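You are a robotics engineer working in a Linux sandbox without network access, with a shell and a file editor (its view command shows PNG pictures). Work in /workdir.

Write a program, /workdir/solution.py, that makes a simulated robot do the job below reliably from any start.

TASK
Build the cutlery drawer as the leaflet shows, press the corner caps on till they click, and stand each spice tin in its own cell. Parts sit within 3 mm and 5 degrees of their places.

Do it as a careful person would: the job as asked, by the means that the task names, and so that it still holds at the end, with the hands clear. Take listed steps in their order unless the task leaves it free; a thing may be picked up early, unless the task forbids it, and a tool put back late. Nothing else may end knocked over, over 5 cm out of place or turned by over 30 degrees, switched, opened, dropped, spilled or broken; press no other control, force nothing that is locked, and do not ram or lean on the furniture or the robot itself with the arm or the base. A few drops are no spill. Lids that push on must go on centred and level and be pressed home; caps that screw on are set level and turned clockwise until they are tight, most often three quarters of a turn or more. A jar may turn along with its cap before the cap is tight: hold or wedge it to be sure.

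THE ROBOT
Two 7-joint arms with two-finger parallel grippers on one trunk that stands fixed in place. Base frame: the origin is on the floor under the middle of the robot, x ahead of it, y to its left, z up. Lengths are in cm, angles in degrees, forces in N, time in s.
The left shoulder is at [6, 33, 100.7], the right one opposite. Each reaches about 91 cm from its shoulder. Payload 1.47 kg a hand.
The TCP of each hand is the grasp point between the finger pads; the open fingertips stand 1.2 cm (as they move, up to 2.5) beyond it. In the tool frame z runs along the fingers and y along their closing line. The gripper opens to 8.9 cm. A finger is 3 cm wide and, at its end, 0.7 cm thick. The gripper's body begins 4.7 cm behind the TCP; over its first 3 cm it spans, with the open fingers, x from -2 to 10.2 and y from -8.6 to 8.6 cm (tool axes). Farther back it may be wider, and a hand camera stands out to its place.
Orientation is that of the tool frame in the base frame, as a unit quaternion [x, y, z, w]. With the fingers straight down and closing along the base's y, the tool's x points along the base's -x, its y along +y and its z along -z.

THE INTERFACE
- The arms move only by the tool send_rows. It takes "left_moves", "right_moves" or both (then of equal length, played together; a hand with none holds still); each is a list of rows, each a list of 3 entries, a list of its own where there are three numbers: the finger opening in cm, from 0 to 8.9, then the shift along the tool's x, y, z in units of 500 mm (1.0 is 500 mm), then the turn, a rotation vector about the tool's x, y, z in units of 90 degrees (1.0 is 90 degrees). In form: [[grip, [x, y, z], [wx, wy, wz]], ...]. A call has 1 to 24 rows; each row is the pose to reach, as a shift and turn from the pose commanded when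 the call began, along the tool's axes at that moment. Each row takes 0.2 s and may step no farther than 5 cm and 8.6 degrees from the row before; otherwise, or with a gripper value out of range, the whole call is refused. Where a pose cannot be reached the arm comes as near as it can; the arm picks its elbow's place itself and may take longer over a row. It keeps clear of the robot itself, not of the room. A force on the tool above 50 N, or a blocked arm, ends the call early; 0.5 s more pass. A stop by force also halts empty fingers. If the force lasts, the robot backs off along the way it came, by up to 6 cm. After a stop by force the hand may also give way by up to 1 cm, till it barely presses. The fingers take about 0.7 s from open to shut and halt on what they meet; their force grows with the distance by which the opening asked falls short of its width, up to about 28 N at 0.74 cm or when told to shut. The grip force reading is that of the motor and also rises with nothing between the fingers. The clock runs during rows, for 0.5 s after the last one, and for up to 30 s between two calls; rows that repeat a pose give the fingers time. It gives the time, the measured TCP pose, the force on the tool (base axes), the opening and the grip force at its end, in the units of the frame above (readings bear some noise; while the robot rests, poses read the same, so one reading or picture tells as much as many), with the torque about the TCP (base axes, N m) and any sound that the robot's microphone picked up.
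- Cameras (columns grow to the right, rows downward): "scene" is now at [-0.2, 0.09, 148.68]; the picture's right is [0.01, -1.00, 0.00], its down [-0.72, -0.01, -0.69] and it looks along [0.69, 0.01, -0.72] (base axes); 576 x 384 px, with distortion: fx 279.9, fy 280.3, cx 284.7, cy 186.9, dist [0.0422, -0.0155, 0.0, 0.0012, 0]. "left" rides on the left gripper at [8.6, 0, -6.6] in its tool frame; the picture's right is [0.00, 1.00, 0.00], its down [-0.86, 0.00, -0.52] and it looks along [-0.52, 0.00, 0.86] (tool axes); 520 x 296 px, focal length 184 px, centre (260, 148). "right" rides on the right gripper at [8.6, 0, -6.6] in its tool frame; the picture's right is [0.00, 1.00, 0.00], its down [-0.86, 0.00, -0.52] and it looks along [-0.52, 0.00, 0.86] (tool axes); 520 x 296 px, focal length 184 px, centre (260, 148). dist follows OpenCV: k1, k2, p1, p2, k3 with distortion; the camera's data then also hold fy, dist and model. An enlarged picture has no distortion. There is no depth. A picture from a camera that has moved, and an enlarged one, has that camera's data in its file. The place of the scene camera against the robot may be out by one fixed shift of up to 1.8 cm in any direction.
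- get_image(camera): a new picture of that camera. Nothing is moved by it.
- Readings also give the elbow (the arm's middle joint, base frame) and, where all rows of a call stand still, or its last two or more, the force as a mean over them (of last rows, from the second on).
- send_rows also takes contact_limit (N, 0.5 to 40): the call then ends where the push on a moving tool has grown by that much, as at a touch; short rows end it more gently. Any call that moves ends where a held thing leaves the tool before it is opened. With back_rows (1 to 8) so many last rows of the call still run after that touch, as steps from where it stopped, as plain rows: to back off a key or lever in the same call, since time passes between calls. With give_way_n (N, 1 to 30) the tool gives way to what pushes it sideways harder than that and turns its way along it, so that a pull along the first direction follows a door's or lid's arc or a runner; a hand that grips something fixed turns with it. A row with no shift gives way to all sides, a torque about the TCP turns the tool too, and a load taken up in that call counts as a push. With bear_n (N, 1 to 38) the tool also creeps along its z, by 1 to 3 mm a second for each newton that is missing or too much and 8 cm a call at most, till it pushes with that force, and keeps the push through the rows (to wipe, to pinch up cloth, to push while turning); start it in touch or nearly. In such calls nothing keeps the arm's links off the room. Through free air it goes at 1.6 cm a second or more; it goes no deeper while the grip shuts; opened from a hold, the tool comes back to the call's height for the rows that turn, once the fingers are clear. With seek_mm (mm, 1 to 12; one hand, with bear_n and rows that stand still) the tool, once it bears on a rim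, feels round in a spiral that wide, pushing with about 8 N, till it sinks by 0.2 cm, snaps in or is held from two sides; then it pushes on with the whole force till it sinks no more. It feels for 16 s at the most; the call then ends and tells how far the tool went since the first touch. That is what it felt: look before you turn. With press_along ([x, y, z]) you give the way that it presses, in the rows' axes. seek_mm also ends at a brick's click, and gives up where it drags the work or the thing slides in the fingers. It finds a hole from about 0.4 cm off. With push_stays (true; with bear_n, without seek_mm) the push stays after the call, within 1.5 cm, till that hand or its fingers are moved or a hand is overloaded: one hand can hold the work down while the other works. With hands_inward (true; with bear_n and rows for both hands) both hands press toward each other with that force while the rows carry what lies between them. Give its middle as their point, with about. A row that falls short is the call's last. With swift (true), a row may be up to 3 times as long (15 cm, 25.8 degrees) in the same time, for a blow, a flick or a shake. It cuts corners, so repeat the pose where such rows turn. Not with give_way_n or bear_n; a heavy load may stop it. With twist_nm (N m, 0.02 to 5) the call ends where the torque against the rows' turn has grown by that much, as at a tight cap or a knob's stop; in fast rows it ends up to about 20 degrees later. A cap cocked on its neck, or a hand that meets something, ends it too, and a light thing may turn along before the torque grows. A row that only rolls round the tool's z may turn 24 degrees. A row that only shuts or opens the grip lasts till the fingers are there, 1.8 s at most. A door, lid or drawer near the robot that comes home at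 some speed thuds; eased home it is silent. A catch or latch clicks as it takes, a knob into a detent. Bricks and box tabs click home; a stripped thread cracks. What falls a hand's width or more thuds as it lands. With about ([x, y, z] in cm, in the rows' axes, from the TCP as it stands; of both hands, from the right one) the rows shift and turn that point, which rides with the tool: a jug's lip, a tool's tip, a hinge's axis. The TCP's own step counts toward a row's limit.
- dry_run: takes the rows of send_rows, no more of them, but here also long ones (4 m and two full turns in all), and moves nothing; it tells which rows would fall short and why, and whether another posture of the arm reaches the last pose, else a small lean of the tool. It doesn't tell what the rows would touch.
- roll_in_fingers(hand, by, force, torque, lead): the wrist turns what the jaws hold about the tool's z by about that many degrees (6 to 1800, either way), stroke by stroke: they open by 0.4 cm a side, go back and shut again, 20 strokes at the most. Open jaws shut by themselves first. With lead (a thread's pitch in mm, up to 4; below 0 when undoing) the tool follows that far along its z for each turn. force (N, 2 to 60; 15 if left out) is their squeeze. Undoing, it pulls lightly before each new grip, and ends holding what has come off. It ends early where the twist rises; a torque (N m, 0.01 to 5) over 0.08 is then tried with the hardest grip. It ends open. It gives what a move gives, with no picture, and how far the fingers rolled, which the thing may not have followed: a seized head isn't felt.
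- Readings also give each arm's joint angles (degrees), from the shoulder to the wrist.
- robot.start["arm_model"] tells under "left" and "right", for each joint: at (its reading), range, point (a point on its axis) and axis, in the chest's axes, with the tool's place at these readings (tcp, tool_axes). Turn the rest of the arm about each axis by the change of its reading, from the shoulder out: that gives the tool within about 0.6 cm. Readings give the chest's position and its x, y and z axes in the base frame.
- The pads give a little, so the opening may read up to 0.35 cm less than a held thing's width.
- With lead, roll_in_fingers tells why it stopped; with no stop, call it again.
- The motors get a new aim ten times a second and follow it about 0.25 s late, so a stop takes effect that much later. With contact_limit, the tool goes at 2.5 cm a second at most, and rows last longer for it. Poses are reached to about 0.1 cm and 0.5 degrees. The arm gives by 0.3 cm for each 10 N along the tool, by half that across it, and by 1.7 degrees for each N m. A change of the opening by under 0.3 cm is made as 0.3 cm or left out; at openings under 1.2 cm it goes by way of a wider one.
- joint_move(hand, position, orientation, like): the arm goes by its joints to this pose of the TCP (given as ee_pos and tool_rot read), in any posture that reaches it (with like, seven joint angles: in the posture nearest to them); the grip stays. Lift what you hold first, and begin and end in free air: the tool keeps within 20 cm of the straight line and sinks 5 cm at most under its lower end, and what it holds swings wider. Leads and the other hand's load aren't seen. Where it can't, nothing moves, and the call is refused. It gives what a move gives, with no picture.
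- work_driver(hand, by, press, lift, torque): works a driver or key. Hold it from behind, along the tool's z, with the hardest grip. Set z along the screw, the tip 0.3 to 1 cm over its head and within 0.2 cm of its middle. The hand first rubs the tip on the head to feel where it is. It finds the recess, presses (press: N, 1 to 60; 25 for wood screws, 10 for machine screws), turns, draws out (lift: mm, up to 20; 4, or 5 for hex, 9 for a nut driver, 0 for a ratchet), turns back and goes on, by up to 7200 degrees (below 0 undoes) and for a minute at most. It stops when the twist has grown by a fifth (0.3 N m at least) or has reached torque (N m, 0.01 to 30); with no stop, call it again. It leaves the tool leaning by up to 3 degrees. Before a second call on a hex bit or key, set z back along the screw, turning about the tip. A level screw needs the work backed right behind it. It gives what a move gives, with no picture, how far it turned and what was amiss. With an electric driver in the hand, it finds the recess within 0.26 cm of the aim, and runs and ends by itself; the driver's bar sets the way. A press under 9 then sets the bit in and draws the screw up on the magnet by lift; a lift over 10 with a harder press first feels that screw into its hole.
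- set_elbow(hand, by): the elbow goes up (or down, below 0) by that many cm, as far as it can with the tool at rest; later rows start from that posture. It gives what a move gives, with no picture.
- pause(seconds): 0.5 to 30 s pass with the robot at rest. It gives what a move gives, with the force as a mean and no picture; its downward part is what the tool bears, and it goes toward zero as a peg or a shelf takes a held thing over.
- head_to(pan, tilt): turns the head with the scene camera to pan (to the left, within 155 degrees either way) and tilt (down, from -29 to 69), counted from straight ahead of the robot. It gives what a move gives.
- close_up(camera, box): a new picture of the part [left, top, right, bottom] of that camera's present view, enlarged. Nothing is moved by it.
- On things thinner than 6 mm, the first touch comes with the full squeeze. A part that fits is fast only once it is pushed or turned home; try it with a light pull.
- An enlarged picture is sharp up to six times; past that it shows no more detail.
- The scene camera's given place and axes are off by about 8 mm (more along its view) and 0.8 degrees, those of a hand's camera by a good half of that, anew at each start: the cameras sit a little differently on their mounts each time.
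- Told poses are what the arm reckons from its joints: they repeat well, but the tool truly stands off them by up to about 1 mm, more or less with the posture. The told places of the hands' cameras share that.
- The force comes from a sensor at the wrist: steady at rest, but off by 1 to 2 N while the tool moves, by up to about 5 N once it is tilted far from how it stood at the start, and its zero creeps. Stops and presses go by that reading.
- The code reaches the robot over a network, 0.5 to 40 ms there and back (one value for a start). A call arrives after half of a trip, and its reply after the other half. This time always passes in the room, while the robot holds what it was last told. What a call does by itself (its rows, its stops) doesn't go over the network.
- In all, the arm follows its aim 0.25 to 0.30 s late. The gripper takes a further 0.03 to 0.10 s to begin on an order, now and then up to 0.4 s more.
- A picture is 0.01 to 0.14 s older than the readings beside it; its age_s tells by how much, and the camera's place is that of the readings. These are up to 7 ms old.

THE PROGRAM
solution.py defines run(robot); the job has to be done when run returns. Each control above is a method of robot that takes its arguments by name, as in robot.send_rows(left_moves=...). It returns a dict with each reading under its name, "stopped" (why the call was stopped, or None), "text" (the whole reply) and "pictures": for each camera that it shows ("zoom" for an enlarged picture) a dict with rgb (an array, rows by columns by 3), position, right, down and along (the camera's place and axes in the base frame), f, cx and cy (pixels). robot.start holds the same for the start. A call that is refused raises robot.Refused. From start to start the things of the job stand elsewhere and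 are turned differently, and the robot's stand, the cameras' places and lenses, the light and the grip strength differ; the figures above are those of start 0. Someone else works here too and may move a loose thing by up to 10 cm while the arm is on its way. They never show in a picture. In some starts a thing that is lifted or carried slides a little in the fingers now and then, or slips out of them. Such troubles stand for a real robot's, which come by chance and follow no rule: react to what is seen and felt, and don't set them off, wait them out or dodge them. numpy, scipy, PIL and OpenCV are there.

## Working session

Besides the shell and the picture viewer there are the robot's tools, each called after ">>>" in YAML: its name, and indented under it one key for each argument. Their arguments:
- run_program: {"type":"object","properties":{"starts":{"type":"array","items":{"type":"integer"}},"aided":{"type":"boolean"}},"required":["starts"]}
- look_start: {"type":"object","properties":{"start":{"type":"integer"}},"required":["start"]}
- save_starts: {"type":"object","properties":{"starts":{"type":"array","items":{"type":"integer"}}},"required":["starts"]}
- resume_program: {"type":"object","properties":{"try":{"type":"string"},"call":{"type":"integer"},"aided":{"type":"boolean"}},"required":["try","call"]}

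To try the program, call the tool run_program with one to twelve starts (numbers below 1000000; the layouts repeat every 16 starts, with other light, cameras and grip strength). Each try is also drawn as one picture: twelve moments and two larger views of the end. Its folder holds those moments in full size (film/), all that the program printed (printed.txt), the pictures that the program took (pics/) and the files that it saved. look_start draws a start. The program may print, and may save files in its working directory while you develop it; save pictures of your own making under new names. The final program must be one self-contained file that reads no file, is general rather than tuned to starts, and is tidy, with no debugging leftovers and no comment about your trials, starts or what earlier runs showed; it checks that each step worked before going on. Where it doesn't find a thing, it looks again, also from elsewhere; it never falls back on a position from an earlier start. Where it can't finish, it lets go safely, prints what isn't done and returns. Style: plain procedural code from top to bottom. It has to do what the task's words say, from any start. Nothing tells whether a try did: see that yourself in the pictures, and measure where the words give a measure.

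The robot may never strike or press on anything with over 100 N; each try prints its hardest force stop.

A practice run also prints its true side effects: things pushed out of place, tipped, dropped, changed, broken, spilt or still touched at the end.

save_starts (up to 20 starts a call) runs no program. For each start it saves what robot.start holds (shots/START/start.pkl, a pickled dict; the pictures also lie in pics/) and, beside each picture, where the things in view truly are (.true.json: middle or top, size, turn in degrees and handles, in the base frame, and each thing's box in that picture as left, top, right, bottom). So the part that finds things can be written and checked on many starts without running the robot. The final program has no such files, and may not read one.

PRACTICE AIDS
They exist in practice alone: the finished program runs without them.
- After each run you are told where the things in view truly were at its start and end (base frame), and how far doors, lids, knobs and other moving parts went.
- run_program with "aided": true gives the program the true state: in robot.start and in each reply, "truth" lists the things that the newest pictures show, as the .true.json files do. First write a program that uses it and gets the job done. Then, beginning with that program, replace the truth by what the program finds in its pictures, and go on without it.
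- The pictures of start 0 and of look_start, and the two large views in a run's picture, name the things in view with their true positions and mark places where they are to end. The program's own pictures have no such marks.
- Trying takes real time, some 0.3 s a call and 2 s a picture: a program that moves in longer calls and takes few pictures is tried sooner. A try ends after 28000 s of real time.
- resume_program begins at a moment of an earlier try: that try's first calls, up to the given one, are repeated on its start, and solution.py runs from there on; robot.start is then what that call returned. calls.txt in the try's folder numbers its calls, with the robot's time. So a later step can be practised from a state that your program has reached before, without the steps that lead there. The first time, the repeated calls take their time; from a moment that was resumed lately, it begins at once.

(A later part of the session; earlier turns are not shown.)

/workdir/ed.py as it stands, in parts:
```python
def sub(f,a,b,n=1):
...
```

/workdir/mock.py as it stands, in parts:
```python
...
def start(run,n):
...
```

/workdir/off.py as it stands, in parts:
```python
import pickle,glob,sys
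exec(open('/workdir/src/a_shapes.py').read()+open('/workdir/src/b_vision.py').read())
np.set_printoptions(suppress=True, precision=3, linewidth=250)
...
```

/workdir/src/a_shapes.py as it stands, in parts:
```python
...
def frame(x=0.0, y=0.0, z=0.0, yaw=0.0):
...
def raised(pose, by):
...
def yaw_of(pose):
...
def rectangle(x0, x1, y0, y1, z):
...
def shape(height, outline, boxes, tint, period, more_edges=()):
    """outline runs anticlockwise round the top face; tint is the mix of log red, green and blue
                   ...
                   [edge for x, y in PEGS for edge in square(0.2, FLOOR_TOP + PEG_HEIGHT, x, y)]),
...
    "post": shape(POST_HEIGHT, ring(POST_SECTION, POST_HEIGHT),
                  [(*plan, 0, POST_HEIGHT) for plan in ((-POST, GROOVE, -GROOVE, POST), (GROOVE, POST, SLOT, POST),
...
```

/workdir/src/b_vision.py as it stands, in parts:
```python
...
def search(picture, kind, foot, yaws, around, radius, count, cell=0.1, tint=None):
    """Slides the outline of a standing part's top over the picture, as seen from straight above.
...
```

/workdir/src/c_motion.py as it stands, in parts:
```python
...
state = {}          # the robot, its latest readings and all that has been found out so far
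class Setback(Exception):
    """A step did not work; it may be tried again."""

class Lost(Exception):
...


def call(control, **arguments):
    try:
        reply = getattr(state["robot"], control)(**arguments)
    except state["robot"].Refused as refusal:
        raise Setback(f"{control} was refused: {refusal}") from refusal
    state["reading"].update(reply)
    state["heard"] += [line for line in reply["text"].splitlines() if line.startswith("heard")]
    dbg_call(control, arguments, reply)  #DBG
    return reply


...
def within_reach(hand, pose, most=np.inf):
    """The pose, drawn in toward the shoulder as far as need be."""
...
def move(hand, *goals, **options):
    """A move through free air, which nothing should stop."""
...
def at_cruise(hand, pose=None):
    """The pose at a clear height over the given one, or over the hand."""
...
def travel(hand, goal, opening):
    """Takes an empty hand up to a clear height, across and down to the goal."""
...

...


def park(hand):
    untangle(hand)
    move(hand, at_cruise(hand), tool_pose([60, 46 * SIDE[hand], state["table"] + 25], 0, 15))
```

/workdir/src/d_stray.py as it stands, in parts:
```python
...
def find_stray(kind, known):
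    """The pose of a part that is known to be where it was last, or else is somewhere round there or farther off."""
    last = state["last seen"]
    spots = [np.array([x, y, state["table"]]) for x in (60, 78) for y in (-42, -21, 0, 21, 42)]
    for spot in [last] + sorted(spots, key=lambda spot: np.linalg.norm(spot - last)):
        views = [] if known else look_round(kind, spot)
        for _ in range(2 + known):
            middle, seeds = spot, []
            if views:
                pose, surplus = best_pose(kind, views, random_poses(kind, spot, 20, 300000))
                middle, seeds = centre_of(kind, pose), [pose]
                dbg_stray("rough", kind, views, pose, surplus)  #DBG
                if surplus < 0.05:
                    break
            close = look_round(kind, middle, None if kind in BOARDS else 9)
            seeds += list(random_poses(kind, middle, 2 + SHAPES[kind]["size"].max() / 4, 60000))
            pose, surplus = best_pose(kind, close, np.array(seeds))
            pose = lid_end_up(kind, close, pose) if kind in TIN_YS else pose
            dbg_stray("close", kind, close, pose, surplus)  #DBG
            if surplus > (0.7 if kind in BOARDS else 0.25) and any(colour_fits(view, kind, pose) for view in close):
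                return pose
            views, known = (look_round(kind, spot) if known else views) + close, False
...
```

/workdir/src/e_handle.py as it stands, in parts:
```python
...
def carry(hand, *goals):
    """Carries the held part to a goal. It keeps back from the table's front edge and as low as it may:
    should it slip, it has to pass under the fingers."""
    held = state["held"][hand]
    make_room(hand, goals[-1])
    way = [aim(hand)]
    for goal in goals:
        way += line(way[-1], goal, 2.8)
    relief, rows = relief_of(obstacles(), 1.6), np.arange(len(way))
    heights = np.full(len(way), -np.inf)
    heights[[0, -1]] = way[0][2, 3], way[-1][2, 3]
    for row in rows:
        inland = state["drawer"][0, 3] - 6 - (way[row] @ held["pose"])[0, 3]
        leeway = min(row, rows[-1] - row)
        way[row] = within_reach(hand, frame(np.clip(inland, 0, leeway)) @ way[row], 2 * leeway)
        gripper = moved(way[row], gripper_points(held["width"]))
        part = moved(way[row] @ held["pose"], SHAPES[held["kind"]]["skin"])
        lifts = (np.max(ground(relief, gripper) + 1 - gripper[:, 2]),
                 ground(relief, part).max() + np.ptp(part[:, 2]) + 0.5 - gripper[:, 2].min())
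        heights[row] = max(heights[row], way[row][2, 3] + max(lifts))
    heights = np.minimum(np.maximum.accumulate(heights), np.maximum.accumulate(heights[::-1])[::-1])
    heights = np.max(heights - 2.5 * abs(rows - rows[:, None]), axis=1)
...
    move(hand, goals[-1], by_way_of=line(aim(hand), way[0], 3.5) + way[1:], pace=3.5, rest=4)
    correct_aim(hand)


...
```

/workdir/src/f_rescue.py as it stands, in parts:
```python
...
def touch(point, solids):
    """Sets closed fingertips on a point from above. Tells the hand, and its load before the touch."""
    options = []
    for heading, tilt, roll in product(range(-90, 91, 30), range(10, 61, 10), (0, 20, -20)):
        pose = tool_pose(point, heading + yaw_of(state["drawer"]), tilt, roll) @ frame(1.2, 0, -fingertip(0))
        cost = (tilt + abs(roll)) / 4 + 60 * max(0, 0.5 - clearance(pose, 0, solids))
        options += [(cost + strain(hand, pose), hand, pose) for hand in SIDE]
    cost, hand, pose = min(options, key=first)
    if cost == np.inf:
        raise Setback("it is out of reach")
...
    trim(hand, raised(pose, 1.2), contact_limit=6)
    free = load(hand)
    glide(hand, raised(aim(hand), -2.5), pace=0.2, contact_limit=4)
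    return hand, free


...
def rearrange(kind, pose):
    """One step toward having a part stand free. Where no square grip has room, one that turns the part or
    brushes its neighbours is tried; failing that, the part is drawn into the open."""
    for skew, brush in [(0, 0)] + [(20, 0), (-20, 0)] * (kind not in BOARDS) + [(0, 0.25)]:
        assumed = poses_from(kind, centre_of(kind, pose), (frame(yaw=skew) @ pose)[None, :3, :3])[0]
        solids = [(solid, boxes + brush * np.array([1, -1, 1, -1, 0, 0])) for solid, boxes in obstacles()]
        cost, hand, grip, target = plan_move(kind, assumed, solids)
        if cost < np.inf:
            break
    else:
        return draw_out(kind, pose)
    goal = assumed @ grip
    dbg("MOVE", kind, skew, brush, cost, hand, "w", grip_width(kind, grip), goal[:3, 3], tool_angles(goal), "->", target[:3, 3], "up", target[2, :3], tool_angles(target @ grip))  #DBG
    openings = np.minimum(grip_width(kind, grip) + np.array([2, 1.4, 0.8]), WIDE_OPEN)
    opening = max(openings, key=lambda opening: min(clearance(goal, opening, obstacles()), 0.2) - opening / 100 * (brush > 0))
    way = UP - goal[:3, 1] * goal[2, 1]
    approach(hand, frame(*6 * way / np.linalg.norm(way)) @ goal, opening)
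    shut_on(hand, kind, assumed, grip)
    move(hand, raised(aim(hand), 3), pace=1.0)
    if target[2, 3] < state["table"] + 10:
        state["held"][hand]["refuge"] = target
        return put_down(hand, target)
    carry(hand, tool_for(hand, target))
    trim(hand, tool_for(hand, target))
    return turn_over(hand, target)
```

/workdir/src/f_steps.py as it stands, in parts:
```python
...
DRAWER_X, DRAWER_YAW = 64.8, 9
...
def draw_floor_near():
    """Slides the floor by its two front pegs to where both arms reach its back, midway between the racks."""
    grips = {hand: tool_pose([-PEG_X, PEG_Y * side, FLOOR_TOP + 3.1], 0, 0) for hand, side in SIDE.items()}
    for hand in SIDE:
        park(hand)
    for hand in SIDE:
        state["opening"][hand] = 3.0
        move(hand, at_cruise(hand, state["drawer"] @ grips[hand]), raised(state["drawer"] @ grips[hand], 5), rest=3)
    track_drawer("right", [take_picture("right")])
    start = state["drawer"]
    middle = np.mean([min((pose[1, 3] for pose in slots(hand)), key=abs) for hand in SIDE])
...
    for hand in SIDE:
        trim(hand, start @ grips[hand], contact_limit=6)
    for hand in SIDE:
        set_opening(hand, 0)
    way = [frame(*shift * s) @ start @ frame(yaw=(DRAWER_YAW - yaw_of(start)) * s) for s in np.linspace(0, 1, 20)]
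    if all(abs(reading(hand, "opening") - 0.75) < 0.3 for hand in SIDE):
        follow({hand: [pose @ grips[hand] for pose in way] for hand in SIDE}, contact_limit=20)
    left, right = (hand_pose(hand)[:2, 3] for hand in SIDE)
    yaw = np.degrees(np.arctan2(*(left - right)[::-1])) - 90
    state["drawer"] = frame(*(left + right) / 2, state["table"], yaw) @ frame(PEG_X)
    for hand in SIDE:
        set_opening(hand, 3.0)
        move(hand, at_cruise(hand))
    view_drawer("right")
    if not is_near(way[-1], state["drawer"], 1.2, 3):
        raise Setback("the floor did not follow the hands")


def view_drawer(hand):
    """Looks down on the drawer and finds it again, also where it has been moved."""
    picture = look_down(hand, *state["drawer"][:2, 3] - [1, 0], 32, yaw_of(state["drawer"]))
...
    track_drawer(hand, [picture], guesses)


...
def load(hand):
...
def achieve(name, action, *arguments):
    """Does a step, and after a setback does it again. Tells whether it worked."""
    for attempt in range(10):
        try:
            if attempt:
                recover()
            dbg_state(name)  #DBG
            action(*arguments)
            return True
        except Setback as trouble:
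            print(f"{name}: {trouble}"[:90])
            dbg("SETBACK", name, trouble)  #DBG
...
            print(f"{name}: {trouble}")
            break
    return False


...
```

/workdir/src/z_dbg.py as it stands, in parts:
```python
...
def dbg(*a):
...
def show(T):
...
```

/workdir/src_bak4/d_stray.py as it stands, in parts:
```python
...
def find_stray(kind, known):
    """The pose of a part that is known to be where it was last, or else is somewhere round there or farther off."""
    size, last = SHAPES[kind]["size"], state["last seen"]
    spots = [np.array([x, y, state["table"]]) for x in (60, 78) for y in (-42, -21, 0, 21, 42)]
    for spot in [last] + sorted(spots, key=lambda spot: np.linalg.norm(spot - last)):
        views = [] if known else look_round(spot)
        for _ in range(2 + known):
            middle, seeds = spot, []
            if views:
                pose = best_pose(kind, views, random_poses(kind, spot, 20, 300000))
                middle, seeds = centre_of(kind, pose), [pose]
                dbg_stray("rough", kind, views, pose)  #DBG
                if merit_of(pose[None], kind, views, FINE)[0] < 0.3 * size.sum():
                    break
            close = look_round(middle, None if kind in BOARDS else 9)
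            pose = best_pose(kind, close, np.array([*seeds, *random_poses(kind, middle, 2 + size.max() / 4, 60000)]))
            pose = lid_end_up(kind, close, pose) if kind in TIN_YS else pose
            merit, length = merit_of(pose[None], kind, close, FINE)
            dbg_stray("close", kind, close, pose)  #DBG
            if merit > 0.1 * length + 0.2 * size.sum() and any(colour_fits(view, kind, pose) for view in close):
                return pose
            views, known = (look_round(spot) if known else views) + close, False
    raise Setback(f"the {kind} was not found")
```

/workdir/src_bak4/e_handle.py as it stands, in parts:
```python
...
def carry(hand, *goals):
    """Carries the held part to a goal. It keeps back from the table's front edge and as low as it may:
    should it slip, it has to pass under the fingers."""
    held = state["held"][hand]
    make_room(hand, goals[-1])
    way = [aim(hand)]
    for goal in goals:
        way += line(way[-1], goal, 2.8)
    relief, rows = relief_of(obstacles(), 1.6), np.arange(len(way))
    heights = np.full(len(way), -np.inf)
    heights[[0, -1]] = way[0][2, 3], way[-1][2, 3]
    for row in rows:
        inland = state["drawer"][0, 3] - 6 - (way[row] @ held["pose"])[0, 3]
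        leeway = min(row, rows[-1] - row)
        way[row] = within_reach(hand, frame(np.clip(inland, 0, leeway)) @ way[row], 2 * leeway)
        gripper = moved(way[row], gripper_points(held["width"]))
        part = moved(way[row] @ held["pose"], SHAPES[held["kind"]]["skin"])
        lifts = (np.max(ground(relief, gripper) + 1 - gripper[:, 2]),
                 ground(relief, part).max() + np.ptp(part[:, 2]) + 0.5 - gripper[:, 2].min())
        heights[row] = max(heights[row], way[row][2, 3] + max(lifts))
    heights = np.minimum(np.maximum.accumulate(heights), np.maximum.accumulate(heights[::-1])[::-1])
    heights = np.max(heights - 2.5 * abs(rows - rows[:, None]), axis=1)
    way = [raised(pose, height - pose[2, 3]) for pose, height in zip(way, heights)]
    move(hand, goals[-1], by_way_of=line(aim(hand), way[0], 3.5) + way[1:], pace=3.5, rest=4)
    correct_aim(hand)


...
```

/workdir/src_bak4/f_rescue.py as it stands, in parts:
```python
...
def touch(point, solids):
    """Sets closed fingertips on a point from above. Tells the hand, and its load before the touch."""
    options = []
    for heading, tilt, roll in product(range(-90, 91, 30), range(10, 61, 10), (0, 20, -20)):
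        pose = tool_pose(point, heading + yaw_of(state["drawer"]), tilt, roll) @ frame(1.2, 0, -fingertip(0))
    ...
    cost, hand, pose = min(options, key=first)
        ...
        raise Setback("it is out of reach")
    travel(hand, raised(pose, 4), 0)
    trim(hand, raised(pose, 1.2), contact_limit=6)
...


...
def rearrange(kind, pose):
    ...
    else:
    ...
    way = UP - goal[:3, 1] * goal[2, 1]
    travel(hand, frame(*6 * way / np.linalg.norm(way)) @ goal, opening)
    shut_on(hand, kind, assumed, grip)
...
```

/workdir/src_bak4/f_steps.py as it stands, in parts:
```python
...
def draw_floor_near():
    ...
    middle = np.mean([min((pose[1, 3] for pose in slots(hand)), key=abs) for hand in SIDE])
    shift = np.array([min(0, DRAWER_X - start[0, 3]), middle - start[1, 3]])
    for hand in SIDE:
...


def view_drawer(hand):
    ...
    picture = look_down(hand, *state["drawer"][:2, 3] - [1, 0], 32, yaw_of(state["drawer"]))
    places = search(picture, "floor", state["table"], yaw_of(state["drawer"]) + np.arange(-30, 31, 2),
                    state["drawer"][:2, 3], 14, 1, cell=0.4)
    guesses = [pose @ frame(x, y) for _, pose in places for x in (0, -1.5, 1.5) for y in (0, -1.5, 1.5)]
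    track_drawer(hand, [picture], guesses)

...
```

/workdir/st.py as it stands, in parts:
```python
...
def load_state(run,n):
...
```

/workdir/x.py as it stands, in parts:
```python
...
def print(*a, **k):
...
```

```bash
cd /workdir && python3 - <<'E'
from ed import sub,cut
sub('a_shapes.py','''    "post": shape(''','''    "walled floor": shape(7.6, rectangle(-12.9, 12.9, -15.4, 15.4, 7.6), [(-12.9, 12.9, -15.4, 15.4, 0, 7.6)],
                          (1, -2.1, 1), 180),
    "post": shape(''')
sub('f_steps.py','''    places = search(picture, "floor", state["table"], yaw_of(state["drawer"]) + np.arange(-30, 31, 2),
                    state["drawer"][:2, 3], 14, 1, cell=0.4)
    guesses = [pose @ frame(x, y) for _, pose in places for x in (0, -1.5, 1.5) for y in (0, -1.5, 1.5)]
''','''    yaws = yaw_of(state["drawer"]) + np.arange(-30, 31, 2)
    places = [place for kind in ("floor", "walled floor")
              for place in search(picture, kind, state["table"], yaws, state["drawer"][:2, 3], 14, 1, cell=0.4)]
    guesses = [pose @ frame(x, y) for x in (0, -1.5, 1.5) for y in (0, -1.5, 1.5) for _, pose in places]
''')
sub('f_steps.py','''    shift = np.array([min(0, DRAWER_X - start[0, 3]), middle - start[1, 3]])''','''    shift = [DRAWER_X, middle] - start[:2, 3]''')
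sub('e_handle.py','''    way = [raised(pose, height - pose[2, 3]) for pose, height in zip(way, heights)]
''','''    way = [within_reach(hand, raised(way[row], heights[row] - way[row][2, 3]), 2 * row) for row in rows]
''')
sub('c_motion.py','''def park(hand):''','''def approach(hand, goal, opening):
    """Travels to a goal among things that may not be where they seem: it comes down slowly and stops at a touch."""
    travel(hand, at_cruise(hand, goal), opening)
    move(hand, goal, contact_limit=6)


def park(hand):''')
sub('f_rescue.py','''    travel(hand, raised(pose, 4), 0)''','''    approach(hand, raised(pose, 4), 0)''')
sub('f_rescue.py','''    travel(hand, frame(*6 * way''','''    approach(hand, frame(*6 * way''')
sub('c_motion.py','''def call(control''','''class Lost(Exception):
    """A part is nowhere on the table."""


def call(control''')
sub('d_stray.py','''raise Setback(f"the {kind} was not found")''','''raise Lost(f"the {kind} was not found")''')
sub('f_steps.py','''            dbg("SETBACK", name, trouble)  #DBG
''','''            dbg("SETBACK", name, trouble)  #DBG
        except Lost as trouble:
            print(f"{name}: {trouble}")
            break
''')
E
sed -i '/^_find_stray/,/^        raise$/d' x.py
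cat > t13.py <<'E'
from sv import *
load_state('027_start8',487)
kind,pics,form,guess,pose,solids=pickle.load(open('runs/027_start8/fit096.pkl','rb'))
p=dict(pics[0],rgb=cv2.imdecode(pics[0]['rgb'],1).astype(np.float32))
st.look_down=lambda *a:p
view_drawer('left'); print(show(state['drawer']))
E
python3 t13.py; cat > solution.py <<'E'
def run(robot):
    for cam,box in (("left",[130,74,390,222]),("scene",[200,150,380,270])):
        r=robot.close_up(camera=cam,box=box)
        print([(t["name"][-4:],t["centre"],t["yaw"]) for t in r["truth"] if "cap" in t["name"] or "post" in t["name"]])
E
```

```text
(66.35 -0.81 74.05 y10.7)
```

>>> resume_program:
  try: "025_start0"
  call: 876
  aided: true

```text
start 0: the program ran to its end; ended at 1193 s after 2 calls; force stops 0; side effects: none; picture: runs/028_start0/film.png
truly, at the start (base frame, cm): drawer floor middle [68.7, -1.2, 76.5], turned -91.0 degrees; corner post middle [59.1, 36.0, 77.4], turned -67.0 degrees; corner post middle [63.7, 38.9, 77.4], turned -88.0 degrees; corner post middle [70.5, 38.6, 77.4], turned -84.0 degrees; corner post middle [90.9, 38.1, 77.4], turned -55.0 degrees; long drawer wall middle [69.5, 20.2, 77.4], turned 0.0 degrees; short drawer wall middle [69.5, 28.2, 77.4], turned 0.0 degrees; long drawer wall middle [69.5, 24.2, 77.4], turned 0.0 degrees; short drawer wall middle [69.5, 32.2, 77.4], turned 0.0 degrees; oak cross rail middle [69.5, -22.2, 77.4], turned 0.0 degrees; oak divider middle [69.5, -26.2, 77.4], turned 0.0 degrees; oak divider middle [69.5, -30.2, 77.4], turned 0.0 degrees; oak divider middle [69.5, -34.2, 77.4], turned 0.0 degrees; paprika tin middle [74.3, -44.8, 78.0], turned -82.0 degrees; turmeric tin middle [63.7, -47.9, 78.0],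 turned -92.0 degrees; basil tin middle [82.8, -45.6, 78.0], turned -87.0 degrees
truly, at the end (base frame, cm): drawer floor middle [65.0, -1.0, 76.5], turned -81.0 degrees; corner post middle [54.9, -17.8, 79.0], turned 6.0 degrees; corner post middle [50.3, 12.0, 79.0], turned -81.0 degrees; corner post middle [79.6, -14.0, 79.0], turned 99.0 degrees; corner post middle [75.0, 15.7, 79.0], turned -170.0 degrees; long drawer wall middle [52.6, -2.9, 78.6], turned -81.0 degrees; short drawer wall middle [62.7, 13.8, 78.6], turned 9.0 degrees; long drawer wall middle [77.4, 0.8, 78.6], turned -81.0 degrees; short drawer wall middle [67.2, -15.9, 78.6], turned 9.0 degrees; oak cross rail middle [71.7, 0.0, 78.6], turned 99.0 degrees; oak divider middle [63.8, 6.4, 78.6], turned 9.0 degrees; oak divider middle [66.1, -8.5, 78.6], turned 9.0 degrees; oak divider middle [65.0, -1.0, 78.6], turned 9.0 degrees; paprika tin middle [72.8, 11.6, 79.6], turned -44.0 degrees; turmeric tin middle [74.0, 4.1, 79.6], turned 20.0 degrees; basil tin middle [75.2, -3.3, 79.6], turned -40.0 degrees
[('post', [54.9, -17.8, 79.0], 6.0), ('post', [50.3, 12.0, 79.0], -81.0), ('post', [79.6, -14.0, 79.0], 99.0), ('post', [75.0, 15.7, 79.0], -170.0)]
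[('post', [54.9, -17.8, 79.0], 6.0), ('post', [50.3, 12.0, 79.0], -81.0), ('post', [79.6, -14.0, 79.0], 99.0), ('post', [75.0, 15.7, 79.0], -170.0)]
```

```bash
cd /workdir && cat build.sh && wc -l src/*
```

```text
#!/bin/bash
# ./build.sh [final | extra.py]
if [ "$1" = final ]; then cat src/[a-g]_*.py | grep -v '#DBG' > solution.py
else cat src/[a-g]_*.py src/z_dbg.py $1 > solution.py; fi
python3 -c "import ast;ast.parse(open('solution.py').read())"; wc -l solution.py; date
  217 src/a_shapes.py
  141 src/b_vision.py
  207 src/c_motion.py
  259 src/d_look.py
  233 src/d_stray.py
  233 src/e_handle.py
  222 src/f_rescue.py
  325 src/f_steps.py
   17 src/g_run.py
   64 src/z_dbg.py
 1918 total
```

```bash
cd /workdir && cat src/a_shapes.py src/b_vision.py
```

```text
"""Builds the cutlery drawer in the leaflet's order and stands the spice tins in its cells.

Lengths are in cm and angles in degrees. A pose is a 4 x 4 matrix. A part's own frame has its
origin in the middle of its underside; the drawer floor's x points to the back, its y to the left.
"""
from functools import lru_cache
from itertools import product

import cv2
import numpy as np
from scipy.optimize import least_squares
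from scipy.spatial.transform import Rotation


# ---------------------------------------------------------------- poses

def frame(x=0.0, y=0.0, z=0.0, yaw=0.0):
    c, s = np.cos(np.radians(yaw)), np.sin(np.radians(yaw))
    return np.array([[c, -s, 0, x], [s, c, 0, y], [0, 0, 1, z], [0, 0, 0, 1.0]])


def twist(six):
    """The pose made of a shift and a rotation vector."""
    pose = frame(*six[:3])
    pose[:3, :3] = Rotation.from_rotvec(six[3:], degrees=True).as_matrix()
    return pose


def inverse(pose):
    return np.linalg.inv(pose)


def difference(origin, pose):
    """Shift and rotation vector from one pose to another, in the axes of the first."""
    step = inverse(origin) @ pose
    return np.r_[step[:3, 3], Rotation.from_matrix(step[:3, :3]).as_rotvec(degrees=True)]


def is_near(pose, other, distance, angle):
    return np.all(abs(difference(pose, other)) < [distance] * 3 + [angle] * 3)


def first(pair):
    return pair[0]


def moved(pose, points):
    return np.asarray(points) @ pose[:3, :3].T + pose[:3, 3]


def raised(pose, by):
    return frame(z=by) @ pose


def yaw_of(pose):
    return np.degrees(np.arctan2(pose[1, 0], pose[0, 0]))


def wrapped(angle, period=360):
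    return (angle + period / 2) % period - period / 2


def tool_pose(point, heading, tilt, roll=0.0):
    """Fingers down and leaning toward the heading by the tilt, with the camera ahead of them."""
    return frame(*point, heading) @ twist([0, 0, 0, roll, -tilt, 0]) @ np.diag([1.0, -1, -1, 1])


def heading_of(pose):
    return np.degrees(np.arctan2(pose[1, 0] + pose[0, 1], pose[0, 0] - pose[1, 1]))


def tool_angles(pose):
    roll, tilt, _ = difference(tool_pose([0, 0, 0], heading_of(pose), 0), pose)[3:]
    return np.array([heading_of(pose), tilt, roll])


# ---------------------------------------------------------------- the kit

FLOOR_TOP = 1.6
WALL_HEIGHT = 6.0
PEG_X, PEG_Y, PEG_HEIGHT = 12.5, 15.0, 3.4
POST, GROOVE, POST_HEIGHT, STUD_TOP = 1.285, 0.68, 6.2, 6.92
RAIL_X = 6.8
DIVIDER_YS = (7.5, 0.0, -7.5)
SLOT = 0.47
EAR = 0.87
CORNERS = {"back right": (1, -1, 180), "front right": (-1, -1, 90),
           "front left": (-1, 1, 0), "back left": (1, 1, -90)}
TIN_YS = {"paprika": 11.25, "turmeric": 3.75, "basil": -3.75, "pepper": -11.25}


def ring(corners, z):
    points = [(x, y, z) for x, y in corners]
    return list(zip(points, points[1:] + points[:1]))


def rectangle(x0, x1, y0, y1, z):
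    return ring([(x0, y0), (x1, y0), (x1, y1), (x0, y1)], z)


def square(half, z, x=0.0, y=0.0):
    return rectangle(x - half, x + half, y - half, y + half, z)


def circle(radius, z, step=10):
    angles = np.radians(np.arange(0, 360, step))
    return ring(radius * np.c_[np.cos(angles), np.sin(angles)], z)


def dots(segments):
    """Points along edges, with their directions; short edges get theirs closer together."""
    rows = []
    for a, b in np.array(segments, float):
        length = np.linalg.norm(b - a)
        count = int(np.clip(length / 0.15, 2, 7 + length / 1.2))
        rows += [np.r_[a + (b - a) * (k + 1) / (count + 1), (b - a) / length] for k in range(count)]
    return np.array(rows)


def box_points(boxes, spacing):
    """Points all over the faces of boxes."""
    points = []
    for box in np.reshape(boxes, (-1, 3, 2)):
        grid = np.stack(np.meshgrid(*[np.linspace(a, b, int((b - a) / spacing) + 2) for a, b in box]), axis=-1)
        points.append(grid[np.any((grid == box[:, 0]) | (grid == box[:, 1]), axis=-1)])
    return np.vstack(points)


def shape(height, outline, boxes, tint, period, more_edges=()):
    """outline runs anticlockwise round the top face; tint is the mix of log red, green and blue
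    in which that face outshines the table; period is the turn that leaves the part the same."""
    boxes = np.array(boxes, float)
    bounds = np.c_[boxes[:, ::2].min(axis=0), boxes[:, 1::2].max(axis=0)]
    return {"height": height, "outline": dots(outline), "edges": dots(list(outline) + list(more_edges)),
            "centre": np.array([0, 0, height / 2]), "size": np.ptp(bounds, axis=1), "skin": box_points(boxes, 0.9),
            "boxes": boxes, "tint": np.array(tint, np.float32), "period": period}


def board(length, notches, tint, period):
    cuts = [-length / 2] + [x + side for x in sorted(notches) for side in (-0.52, 0.52)] + [length / 2]
    spans = list(zip(cuts[::2], cuts[1::2]))
    outline = [edge for a, b in spans for edge in rectangle(a, b, -0.4, 0.4, WALL_HEIGHT)]
    ends = [outline[3], outline[-3]]
    return shape(WALL_HEIGHT, outline, [(-length / 2, length / 2, -0.4, 0.4, 0, WALL_HEIGHT)], tint, period, ends * 3)


def tin(tint):
    return shape(8.0, circle(2.2, 8.0), [(-2.2, 2.2, -0.9, 0.9, 0, 8), (-0.9, 0.9, -2.2, 2.2, 0, 8),
                                         (-1.7, 1.7, -1.7, 1.7, 0, 8)], tint, 10)


PEGS = [(sx * PEG_X, sy * PEG_Y) for sx, sy, _ in CORNERS.values()]
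POST_SECTION = [(-POST, -POST), (-SLOT, -POST), (-SLOT, -GROOVE), (SLOT, -GROOVE), (SLOT, -POST), (POST, -POST),
                (POST, -SLOT), (GROOVE, -SLOT), (GROOVE, SLOT), (POST, SLOT), (POST, POST), (-POST, POST)]
SHAPES = {
    "floor": shape(FLOOR_TOP, rectangle(-14, 14, -16.5, 16.5, FLOOR_TOP),
                   [(-14, 14, -16.5, 16.5, 0, FLOOR_TOP)]
                   + [(x - 0.4, x + 0.4, y - 0.4, y + 0.4, 0, FLOOR_TOP + PEG_HEIGHT) for x, y in PEGS],
                   (0.5, 0, 0.5), 180,
                   [edge for x, y in PEGS for edge in square(0.2, FLOOR_TOP + PEG_HEIGHT, x, y)]),
    "walled floor": shape(7.6, rectangle(-12.9, 12.9, -15.4, 15.4, 7.6), [(-12.9, 12.9, -15.4, 15.4, 0, 7.6)],
                          (1, -2.1, 1), 180),
    "post": shape(POST_HEIGHT, ring(POST_SECTION, POST_HEIGHT),
                  [(*plan, 0, POST_HEIGHT) for plan in ((-POST, GROOVE, -GROOVE, POST), (GROOVE, POST, SLOT, POST),
                                                        (-POST, -SLOT, -POST, -GROOVE), (SLOT, POST, -POST, -SLOT))]
                  + [(-0.58, 0.58, -0.58, 0.58, 0, STUD_TOP - 0.3), (-0.45, 0.45, -0.45, 0.45, 0, STUD_TOP)],
                  (1, -1, 1), 360, square(0.45, STUD_TOP) + ring(POST_SECTION, 0)
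                  + [((x, y, 0), (x, y, POST_HEIGHT)) for x, y in POST_SECTION if POST in (abs(x), abs(y))]),
    "cap": shape(1.5, square(1.35, 1.5), [(-1.35, 1.35, -1.35, 1.35, 0, 1.5)], (1, -2.1, 1), 90,
                 square(1.35, 0)),
    "long wall": board(28.4, DIVIDER_YS, (1, -1, 1), 180),
    "short wall": board(23.4, [RAIL_X], (1, -1, 1), 360),
    "rail": board(30.6, DIVIDER_YS, (1.8, -0.8, 0), 180),
    "divider": board(25.6, [], (1.8, -0.8, 0), 360),
    "paprika": tin((1, -1, 0)),
    "turmeric": tin((0.5, 0.5, -1)),
    "basil": tin((-1.2, 1.4, -0.4)),
    "pepper": tin((1, -2.1, 1)),
}
OAK = ("rail", "divider")
BOARDS = ("long wall", "short wall", *OAK)


def centre_of(kind, pose):
    return moved(pose, SHAPES[kind]["centre"])


# ---------------------------------------------------------------- the hand

SIDE = {"left": 1, "right": -1}
OTHER = {"left": "right", "right": "left"}
WIDE_OPEN = 8.9
CAMERA_MOUNT = twist([8.645, 0, -6.62, 0, -31.13, 0]) @ frame(yaw=90)
CAMERA_BOX = (2, 10.3, -3, 3, -9.5, -4.7)


def fingertip(opening):
    """How far the fingertips stand beyond the TCP; they swing on parallel links."""
    return np.sqrt(5.5 ** 2 - (opening / 2 - 0.9) ** 2) - 3.0


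def gripper_boxes(opening):
    tip = fingertip(opening)
    boxes = [(-2.2, 2.2, -5, 5, -6.5, -4.7), (-3, 3, -5, 5, -12, -6.5), (-3.9, 3.9, -5, 5, -22, -12),
             (-5.9, -3, -2.8, 2.8, -12.5, -8.2), (-12, 0, -7, 7, -25, -23.5)]
    for half, inner, outer, top, bottom in ((1.55, 0, 0.7, 1, 0), (1.55, 0, 1.25, 3.9, 1),
                                            (1.5, 0.2, 1.8, 4.7, 3.2), (1.3, 0, 2.4, 7, 4.0),
                                            (1.3, 0, 3.0, 7, 4.6), (1.0, 0, 4.3, 8, 5.2)):
        for side in (1, -1):
            ys = sorted(side * (opening / 2 + y) for y in (inner, outer))
            boxes.append((-half, half, *ys, tip - top, tip - bottom))
    return np.array(boxes)


@lru_cache
def gripper_points(opening):
    return np.vstack([box_points(box, 0.8 if box[5] > -4 else 1.6) for box in [*gripper_boxes(opening), CAMERA_BOX]])


# ---------------------------------------------------------------- pictures
# A picture holds rgb, f, centre (in array coordinates), camera (its pose) and fingers (the pose
# and boxes of the gripper that took it). A solid is such a pair of a pose and boxes.

ROUNDING = 0.1      # how far a seen edge may lie from the model's sharp one


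def project(picture, points):
    local = moved(inverse(picture["camera"]), points)
    return local[..., :2] / np.maximum(local[..., 2:], 0.5) * picture["f"] + picture["centre"]


def in_sight(picture, points, solids):
    """Which points lie inside the picture and behind none of the solids."""
    size = np.array(picture["rgb"].shape[1::-1])
    pixels = project(picture, points)
    seen = np.all((pixels > 3) & (pixels < size - 4), axis=1)
    hand_pose, hand_boxes = picture["fingers"]
    for pose, boxes, margin in [(hand_pose, hand_boxes, 0.08)] + [(p, b, -0.03) for p, b in solids]:
        eye = moved(inverse(pose), picture["camera"][:3, 3])
        rays = moved(inverse(pose), points) - eye + 1e-9
        for box in boxes:
            a, b = (box[::2] - margin - eye) / rays, (box[1::2] + margin - eye) / rays
            enter, leave = np.minimum(a, b).max(axis=1), np.maximum(a, b).min(axis=1)
            seen &= (enter > leave) | (enter > 1) | (leave < 0)
    return seen


def colours_at(picture, pixels):
    pixels = pixels.astype(np.float32)
    return cv2.remap(picture["rgb"], pixels[..., 0], pixels[..., 1], cv2.INTER_CUBIC,
                     borderMode=cv2.BORDER_REPLICATE)


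def trace_edges(picture, pose, edges, reach, solids, tint=None):
    """Looks across each visible edge point, up to reach pixels, for the edge in the picture."""
    edges = edges[in_sight(picture, moved(pose, edges[:, :3]), solids)]
    pixels = project(picture, moved(pose, edges[:, :3]))
    along = project(picture, moved(pose, edges[:, :3] + 0.01 * edges[:, 3:])) - pixels
    along /= np.linalg.norm(along, axis=1, keepdims=True) + 1e-12
    across = np.c_[-along[:, 1], along[:, 0]]
    if not len(edges):
        return edges, pixels, across, np.zeros(0, bool)
    steps = np.arange(-reach - 1.5, reach + 1.6, 0.5)
    lines = pixels[:, None] + steps[:, None] * across[:, None]
    profile = sum(colours_at(picture, lines + k * along[:, None]) for k in (-1.5, -0.5, 0.5, 1.5)) / 4
    slope, steps = profile[:, :-4] - profile[:, 4:], steps[2:-2]
    strength = np.linalg.norm(slope, axis=2) if tint is None else np.maximum(slope @ tint, 0)
    before, middle, after = strength[:, :-2], strength[:, 1:-1], strength[:, 2:]
    merit = np.sqrt(middle) * ((middle >= before) & (middle > after)) / (1 + (steps[1:-1] / reach) ** 2 / 2)
    best = np.arange(len(edges)), merit.argmax(axis=1)
    bend = np.minimum(before[best] - 2 * middle[best] + after[best], -1e-6)
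    offset = steps[1:-1][best[1]] + np.clip((before[best] - after[best]) / bend / 4, -0.5, 0.5)
    clear = (merit[best] > 0) & (middle[best] > 5 + 0.03 * profile.mean(axis=(1, 2)))
    return edges, pixels + offset[:, None] * across, across, clear


def edge_errors(picture, pose, trace):
    edges, pixels, across, found = trace
    return np.sum((project(picture, moved(pose, edges[:, :3])) - pixels) * across, axis=1)[found]


def scale_of(picture, pose, edges):
    """Pixels per cm at a model."""
    return picture["f"] / max(np.median(moved(inverse(picture["camera"]) @ pose, edges[:, :3])[:, 2]), 5)


def telling_edges(kind, pose, picture):
    """A part's edges; of caps and lids, which are rounded, only those of the silhouette."""
    edges = SHAPES[kind]["edges"]
    if kind != "cap" and kind not in TIN_YS:
        return edges
    sight = moved(inverse(pose), picture["camera"][:3, 3]) - edges[:, :3]
    side_shows = sight[:, 0] * edges[:, 4] > sight[:, 1] * edges[:, 3]
    return edges[side_shows != np.isclose(edges[:, 2], SHAPES[kind]["height"])]


def fit(pictures, edges, boxes, guess, slack, reach, solids=()):
    """Moves a model till its edges lie on those of the pictures. slack tells how far it is likely
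    to be off along and about its own axes. Gives the pose and the share of edge points that agree."""
    six, slack = np.zeros(6), np.array(slack, float)
    if not len(edges):
        return guess, 0.0
    for width in (reach, reach / 2, reach / 4, 0, 0):
        pose = guess @ twist(six * slack)
        reaches = [max(2.5, max(width, ROUNDING) * scale_of(p, pose, edges)) for p in pictures]
        traces = [trace_edges(p, pose, edges, r, [(pose, boxes), *solids]) for p, r in zip(pictures, reaches)]
        noise = np.concatenate([np.full(t[3].sum(), r / 4) for t, r in zip(traces, reaches)])
        if len(noise) < 6:
            return guess, 0.0
        for _ in range(5):
            poses = [guess @ twist((six + nudge) * slack) for nudge in np.vstack([np.zeros(6), np.eye(6) / 100])]
            errors = np.array([np.concatenate([edge_errors(p, pose, t) for p, t in zip(pictures, traces)])
                               for pose in poses])
            slopes = (errors[1:] - errors[0]) * 100
            weighted = slopes / (noise ** 2 + errors[0] ** 2) / 4
            six -= np.linalg.solve(weighted @ slopes.T + np.eye(6), weighted @ errors[0] + six)
    return guess @ twist(six * slack), np.sum(abs(errors[0]) < 2.4 * noise) / sum(len(t[3]) for t in traces)


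def search(picture, kind, foot, yaws, around, radius, count, cell=0.1, tint=None):
    """Slides the outline of a standing part's top over the picture, as seen from straight above.
    Gives the best places as (score, pose)."""
    form = SHAPES[kind]
    points, directions = form["outline"][:, :3], form["outline"][:, 3:]
    lengthwise = abs(directions[:, 0]) > abs(directions[:, 1])
    directions = directions / np.where(lengthwise, 2 * lengthwise.sum(), 2 * (~lengthwise).sum())[:, None]
    rim = int(np.linalg.norm(points[:, :2], axis=1).max() / cell) + 2
    half = int(radius / cell)
    axis = np.arange(-half - rim, half + rim + 1) * cell
    plane = np.dstack([*np.meshgrid(around[0] + axis, around[1] + axis),
                       np.full((len(axis),) * 2, foot + form["height"])])
    grain = cell * picture["f"] / (picture["camera"][2, 3] - plane[0, 0, 2])
    tinted = 100 * np.log(picture["rgb"] + 20) @ (form["tint"] if tint is None else tint)
    smooth = dict(picture, rgb=cv2.GaussianBlur(tinted, (0, 0), max(0.5, 0.8 * grain)))
    flat = colours_at(smooth, project(picture, plane))
    coarse = plane[2::4, 2::4]
    seen = in_sight(picture, coarse.reshape(-1, 3), []).reshape(coarse.shape[:2])
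    slope = np.dstack(np.gradient(flat)[::-1])
    slope *= (cv2.resize(seen.astype(np.float32), flat.shape) / (np.linalg.norm(slope, axis=2) + 4))[..., None]
    slope_x, slope_y = cv2.split(cv2.GaussianBlur(slope, (0, 0), 0.6))
    best, best_yaw = np.full((2 * half + 1,) * 2, -1.0), np.zeros((2 * half + 1,) * 2)
    for yaw in yaws:
        score = np.zeros(best.shape, np.float32)
        turn = frame(yaw=yaw)
        for (u, v), (dx, dy, _) in zip(np.rint(moved(turn, points)[:, :2] / cell).astype(int) + rim,
                                       moved(turn, directions).tolist()):
            window = np.s_[v:v + len(score), u:u + len(score)]
            score += dx * slope_y[window] - dy * slope_x[window]
        best_yaw[score > best] = yaw
        best = np.maximum(best, score)
    places = []
    for _ in range(count):
        v, u = np.unravel_index(best.argmax(), best.shape)
        if 4 < min(u, v) and max(u, v) < 2 * half - 4:
            places.append((best[v, u], frame(*plane[v + rim, u + rim, :2], foot, best_yaw[v, u])))
        extent = np.maximum(points[:, :2].max(axis=0) * 1.4, 2) / cell
        cv2.ellipse(best, ((int(u), int(v)), tuple(2 * extent), best_yaw[v, u]), -1, -1)
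    return places
```

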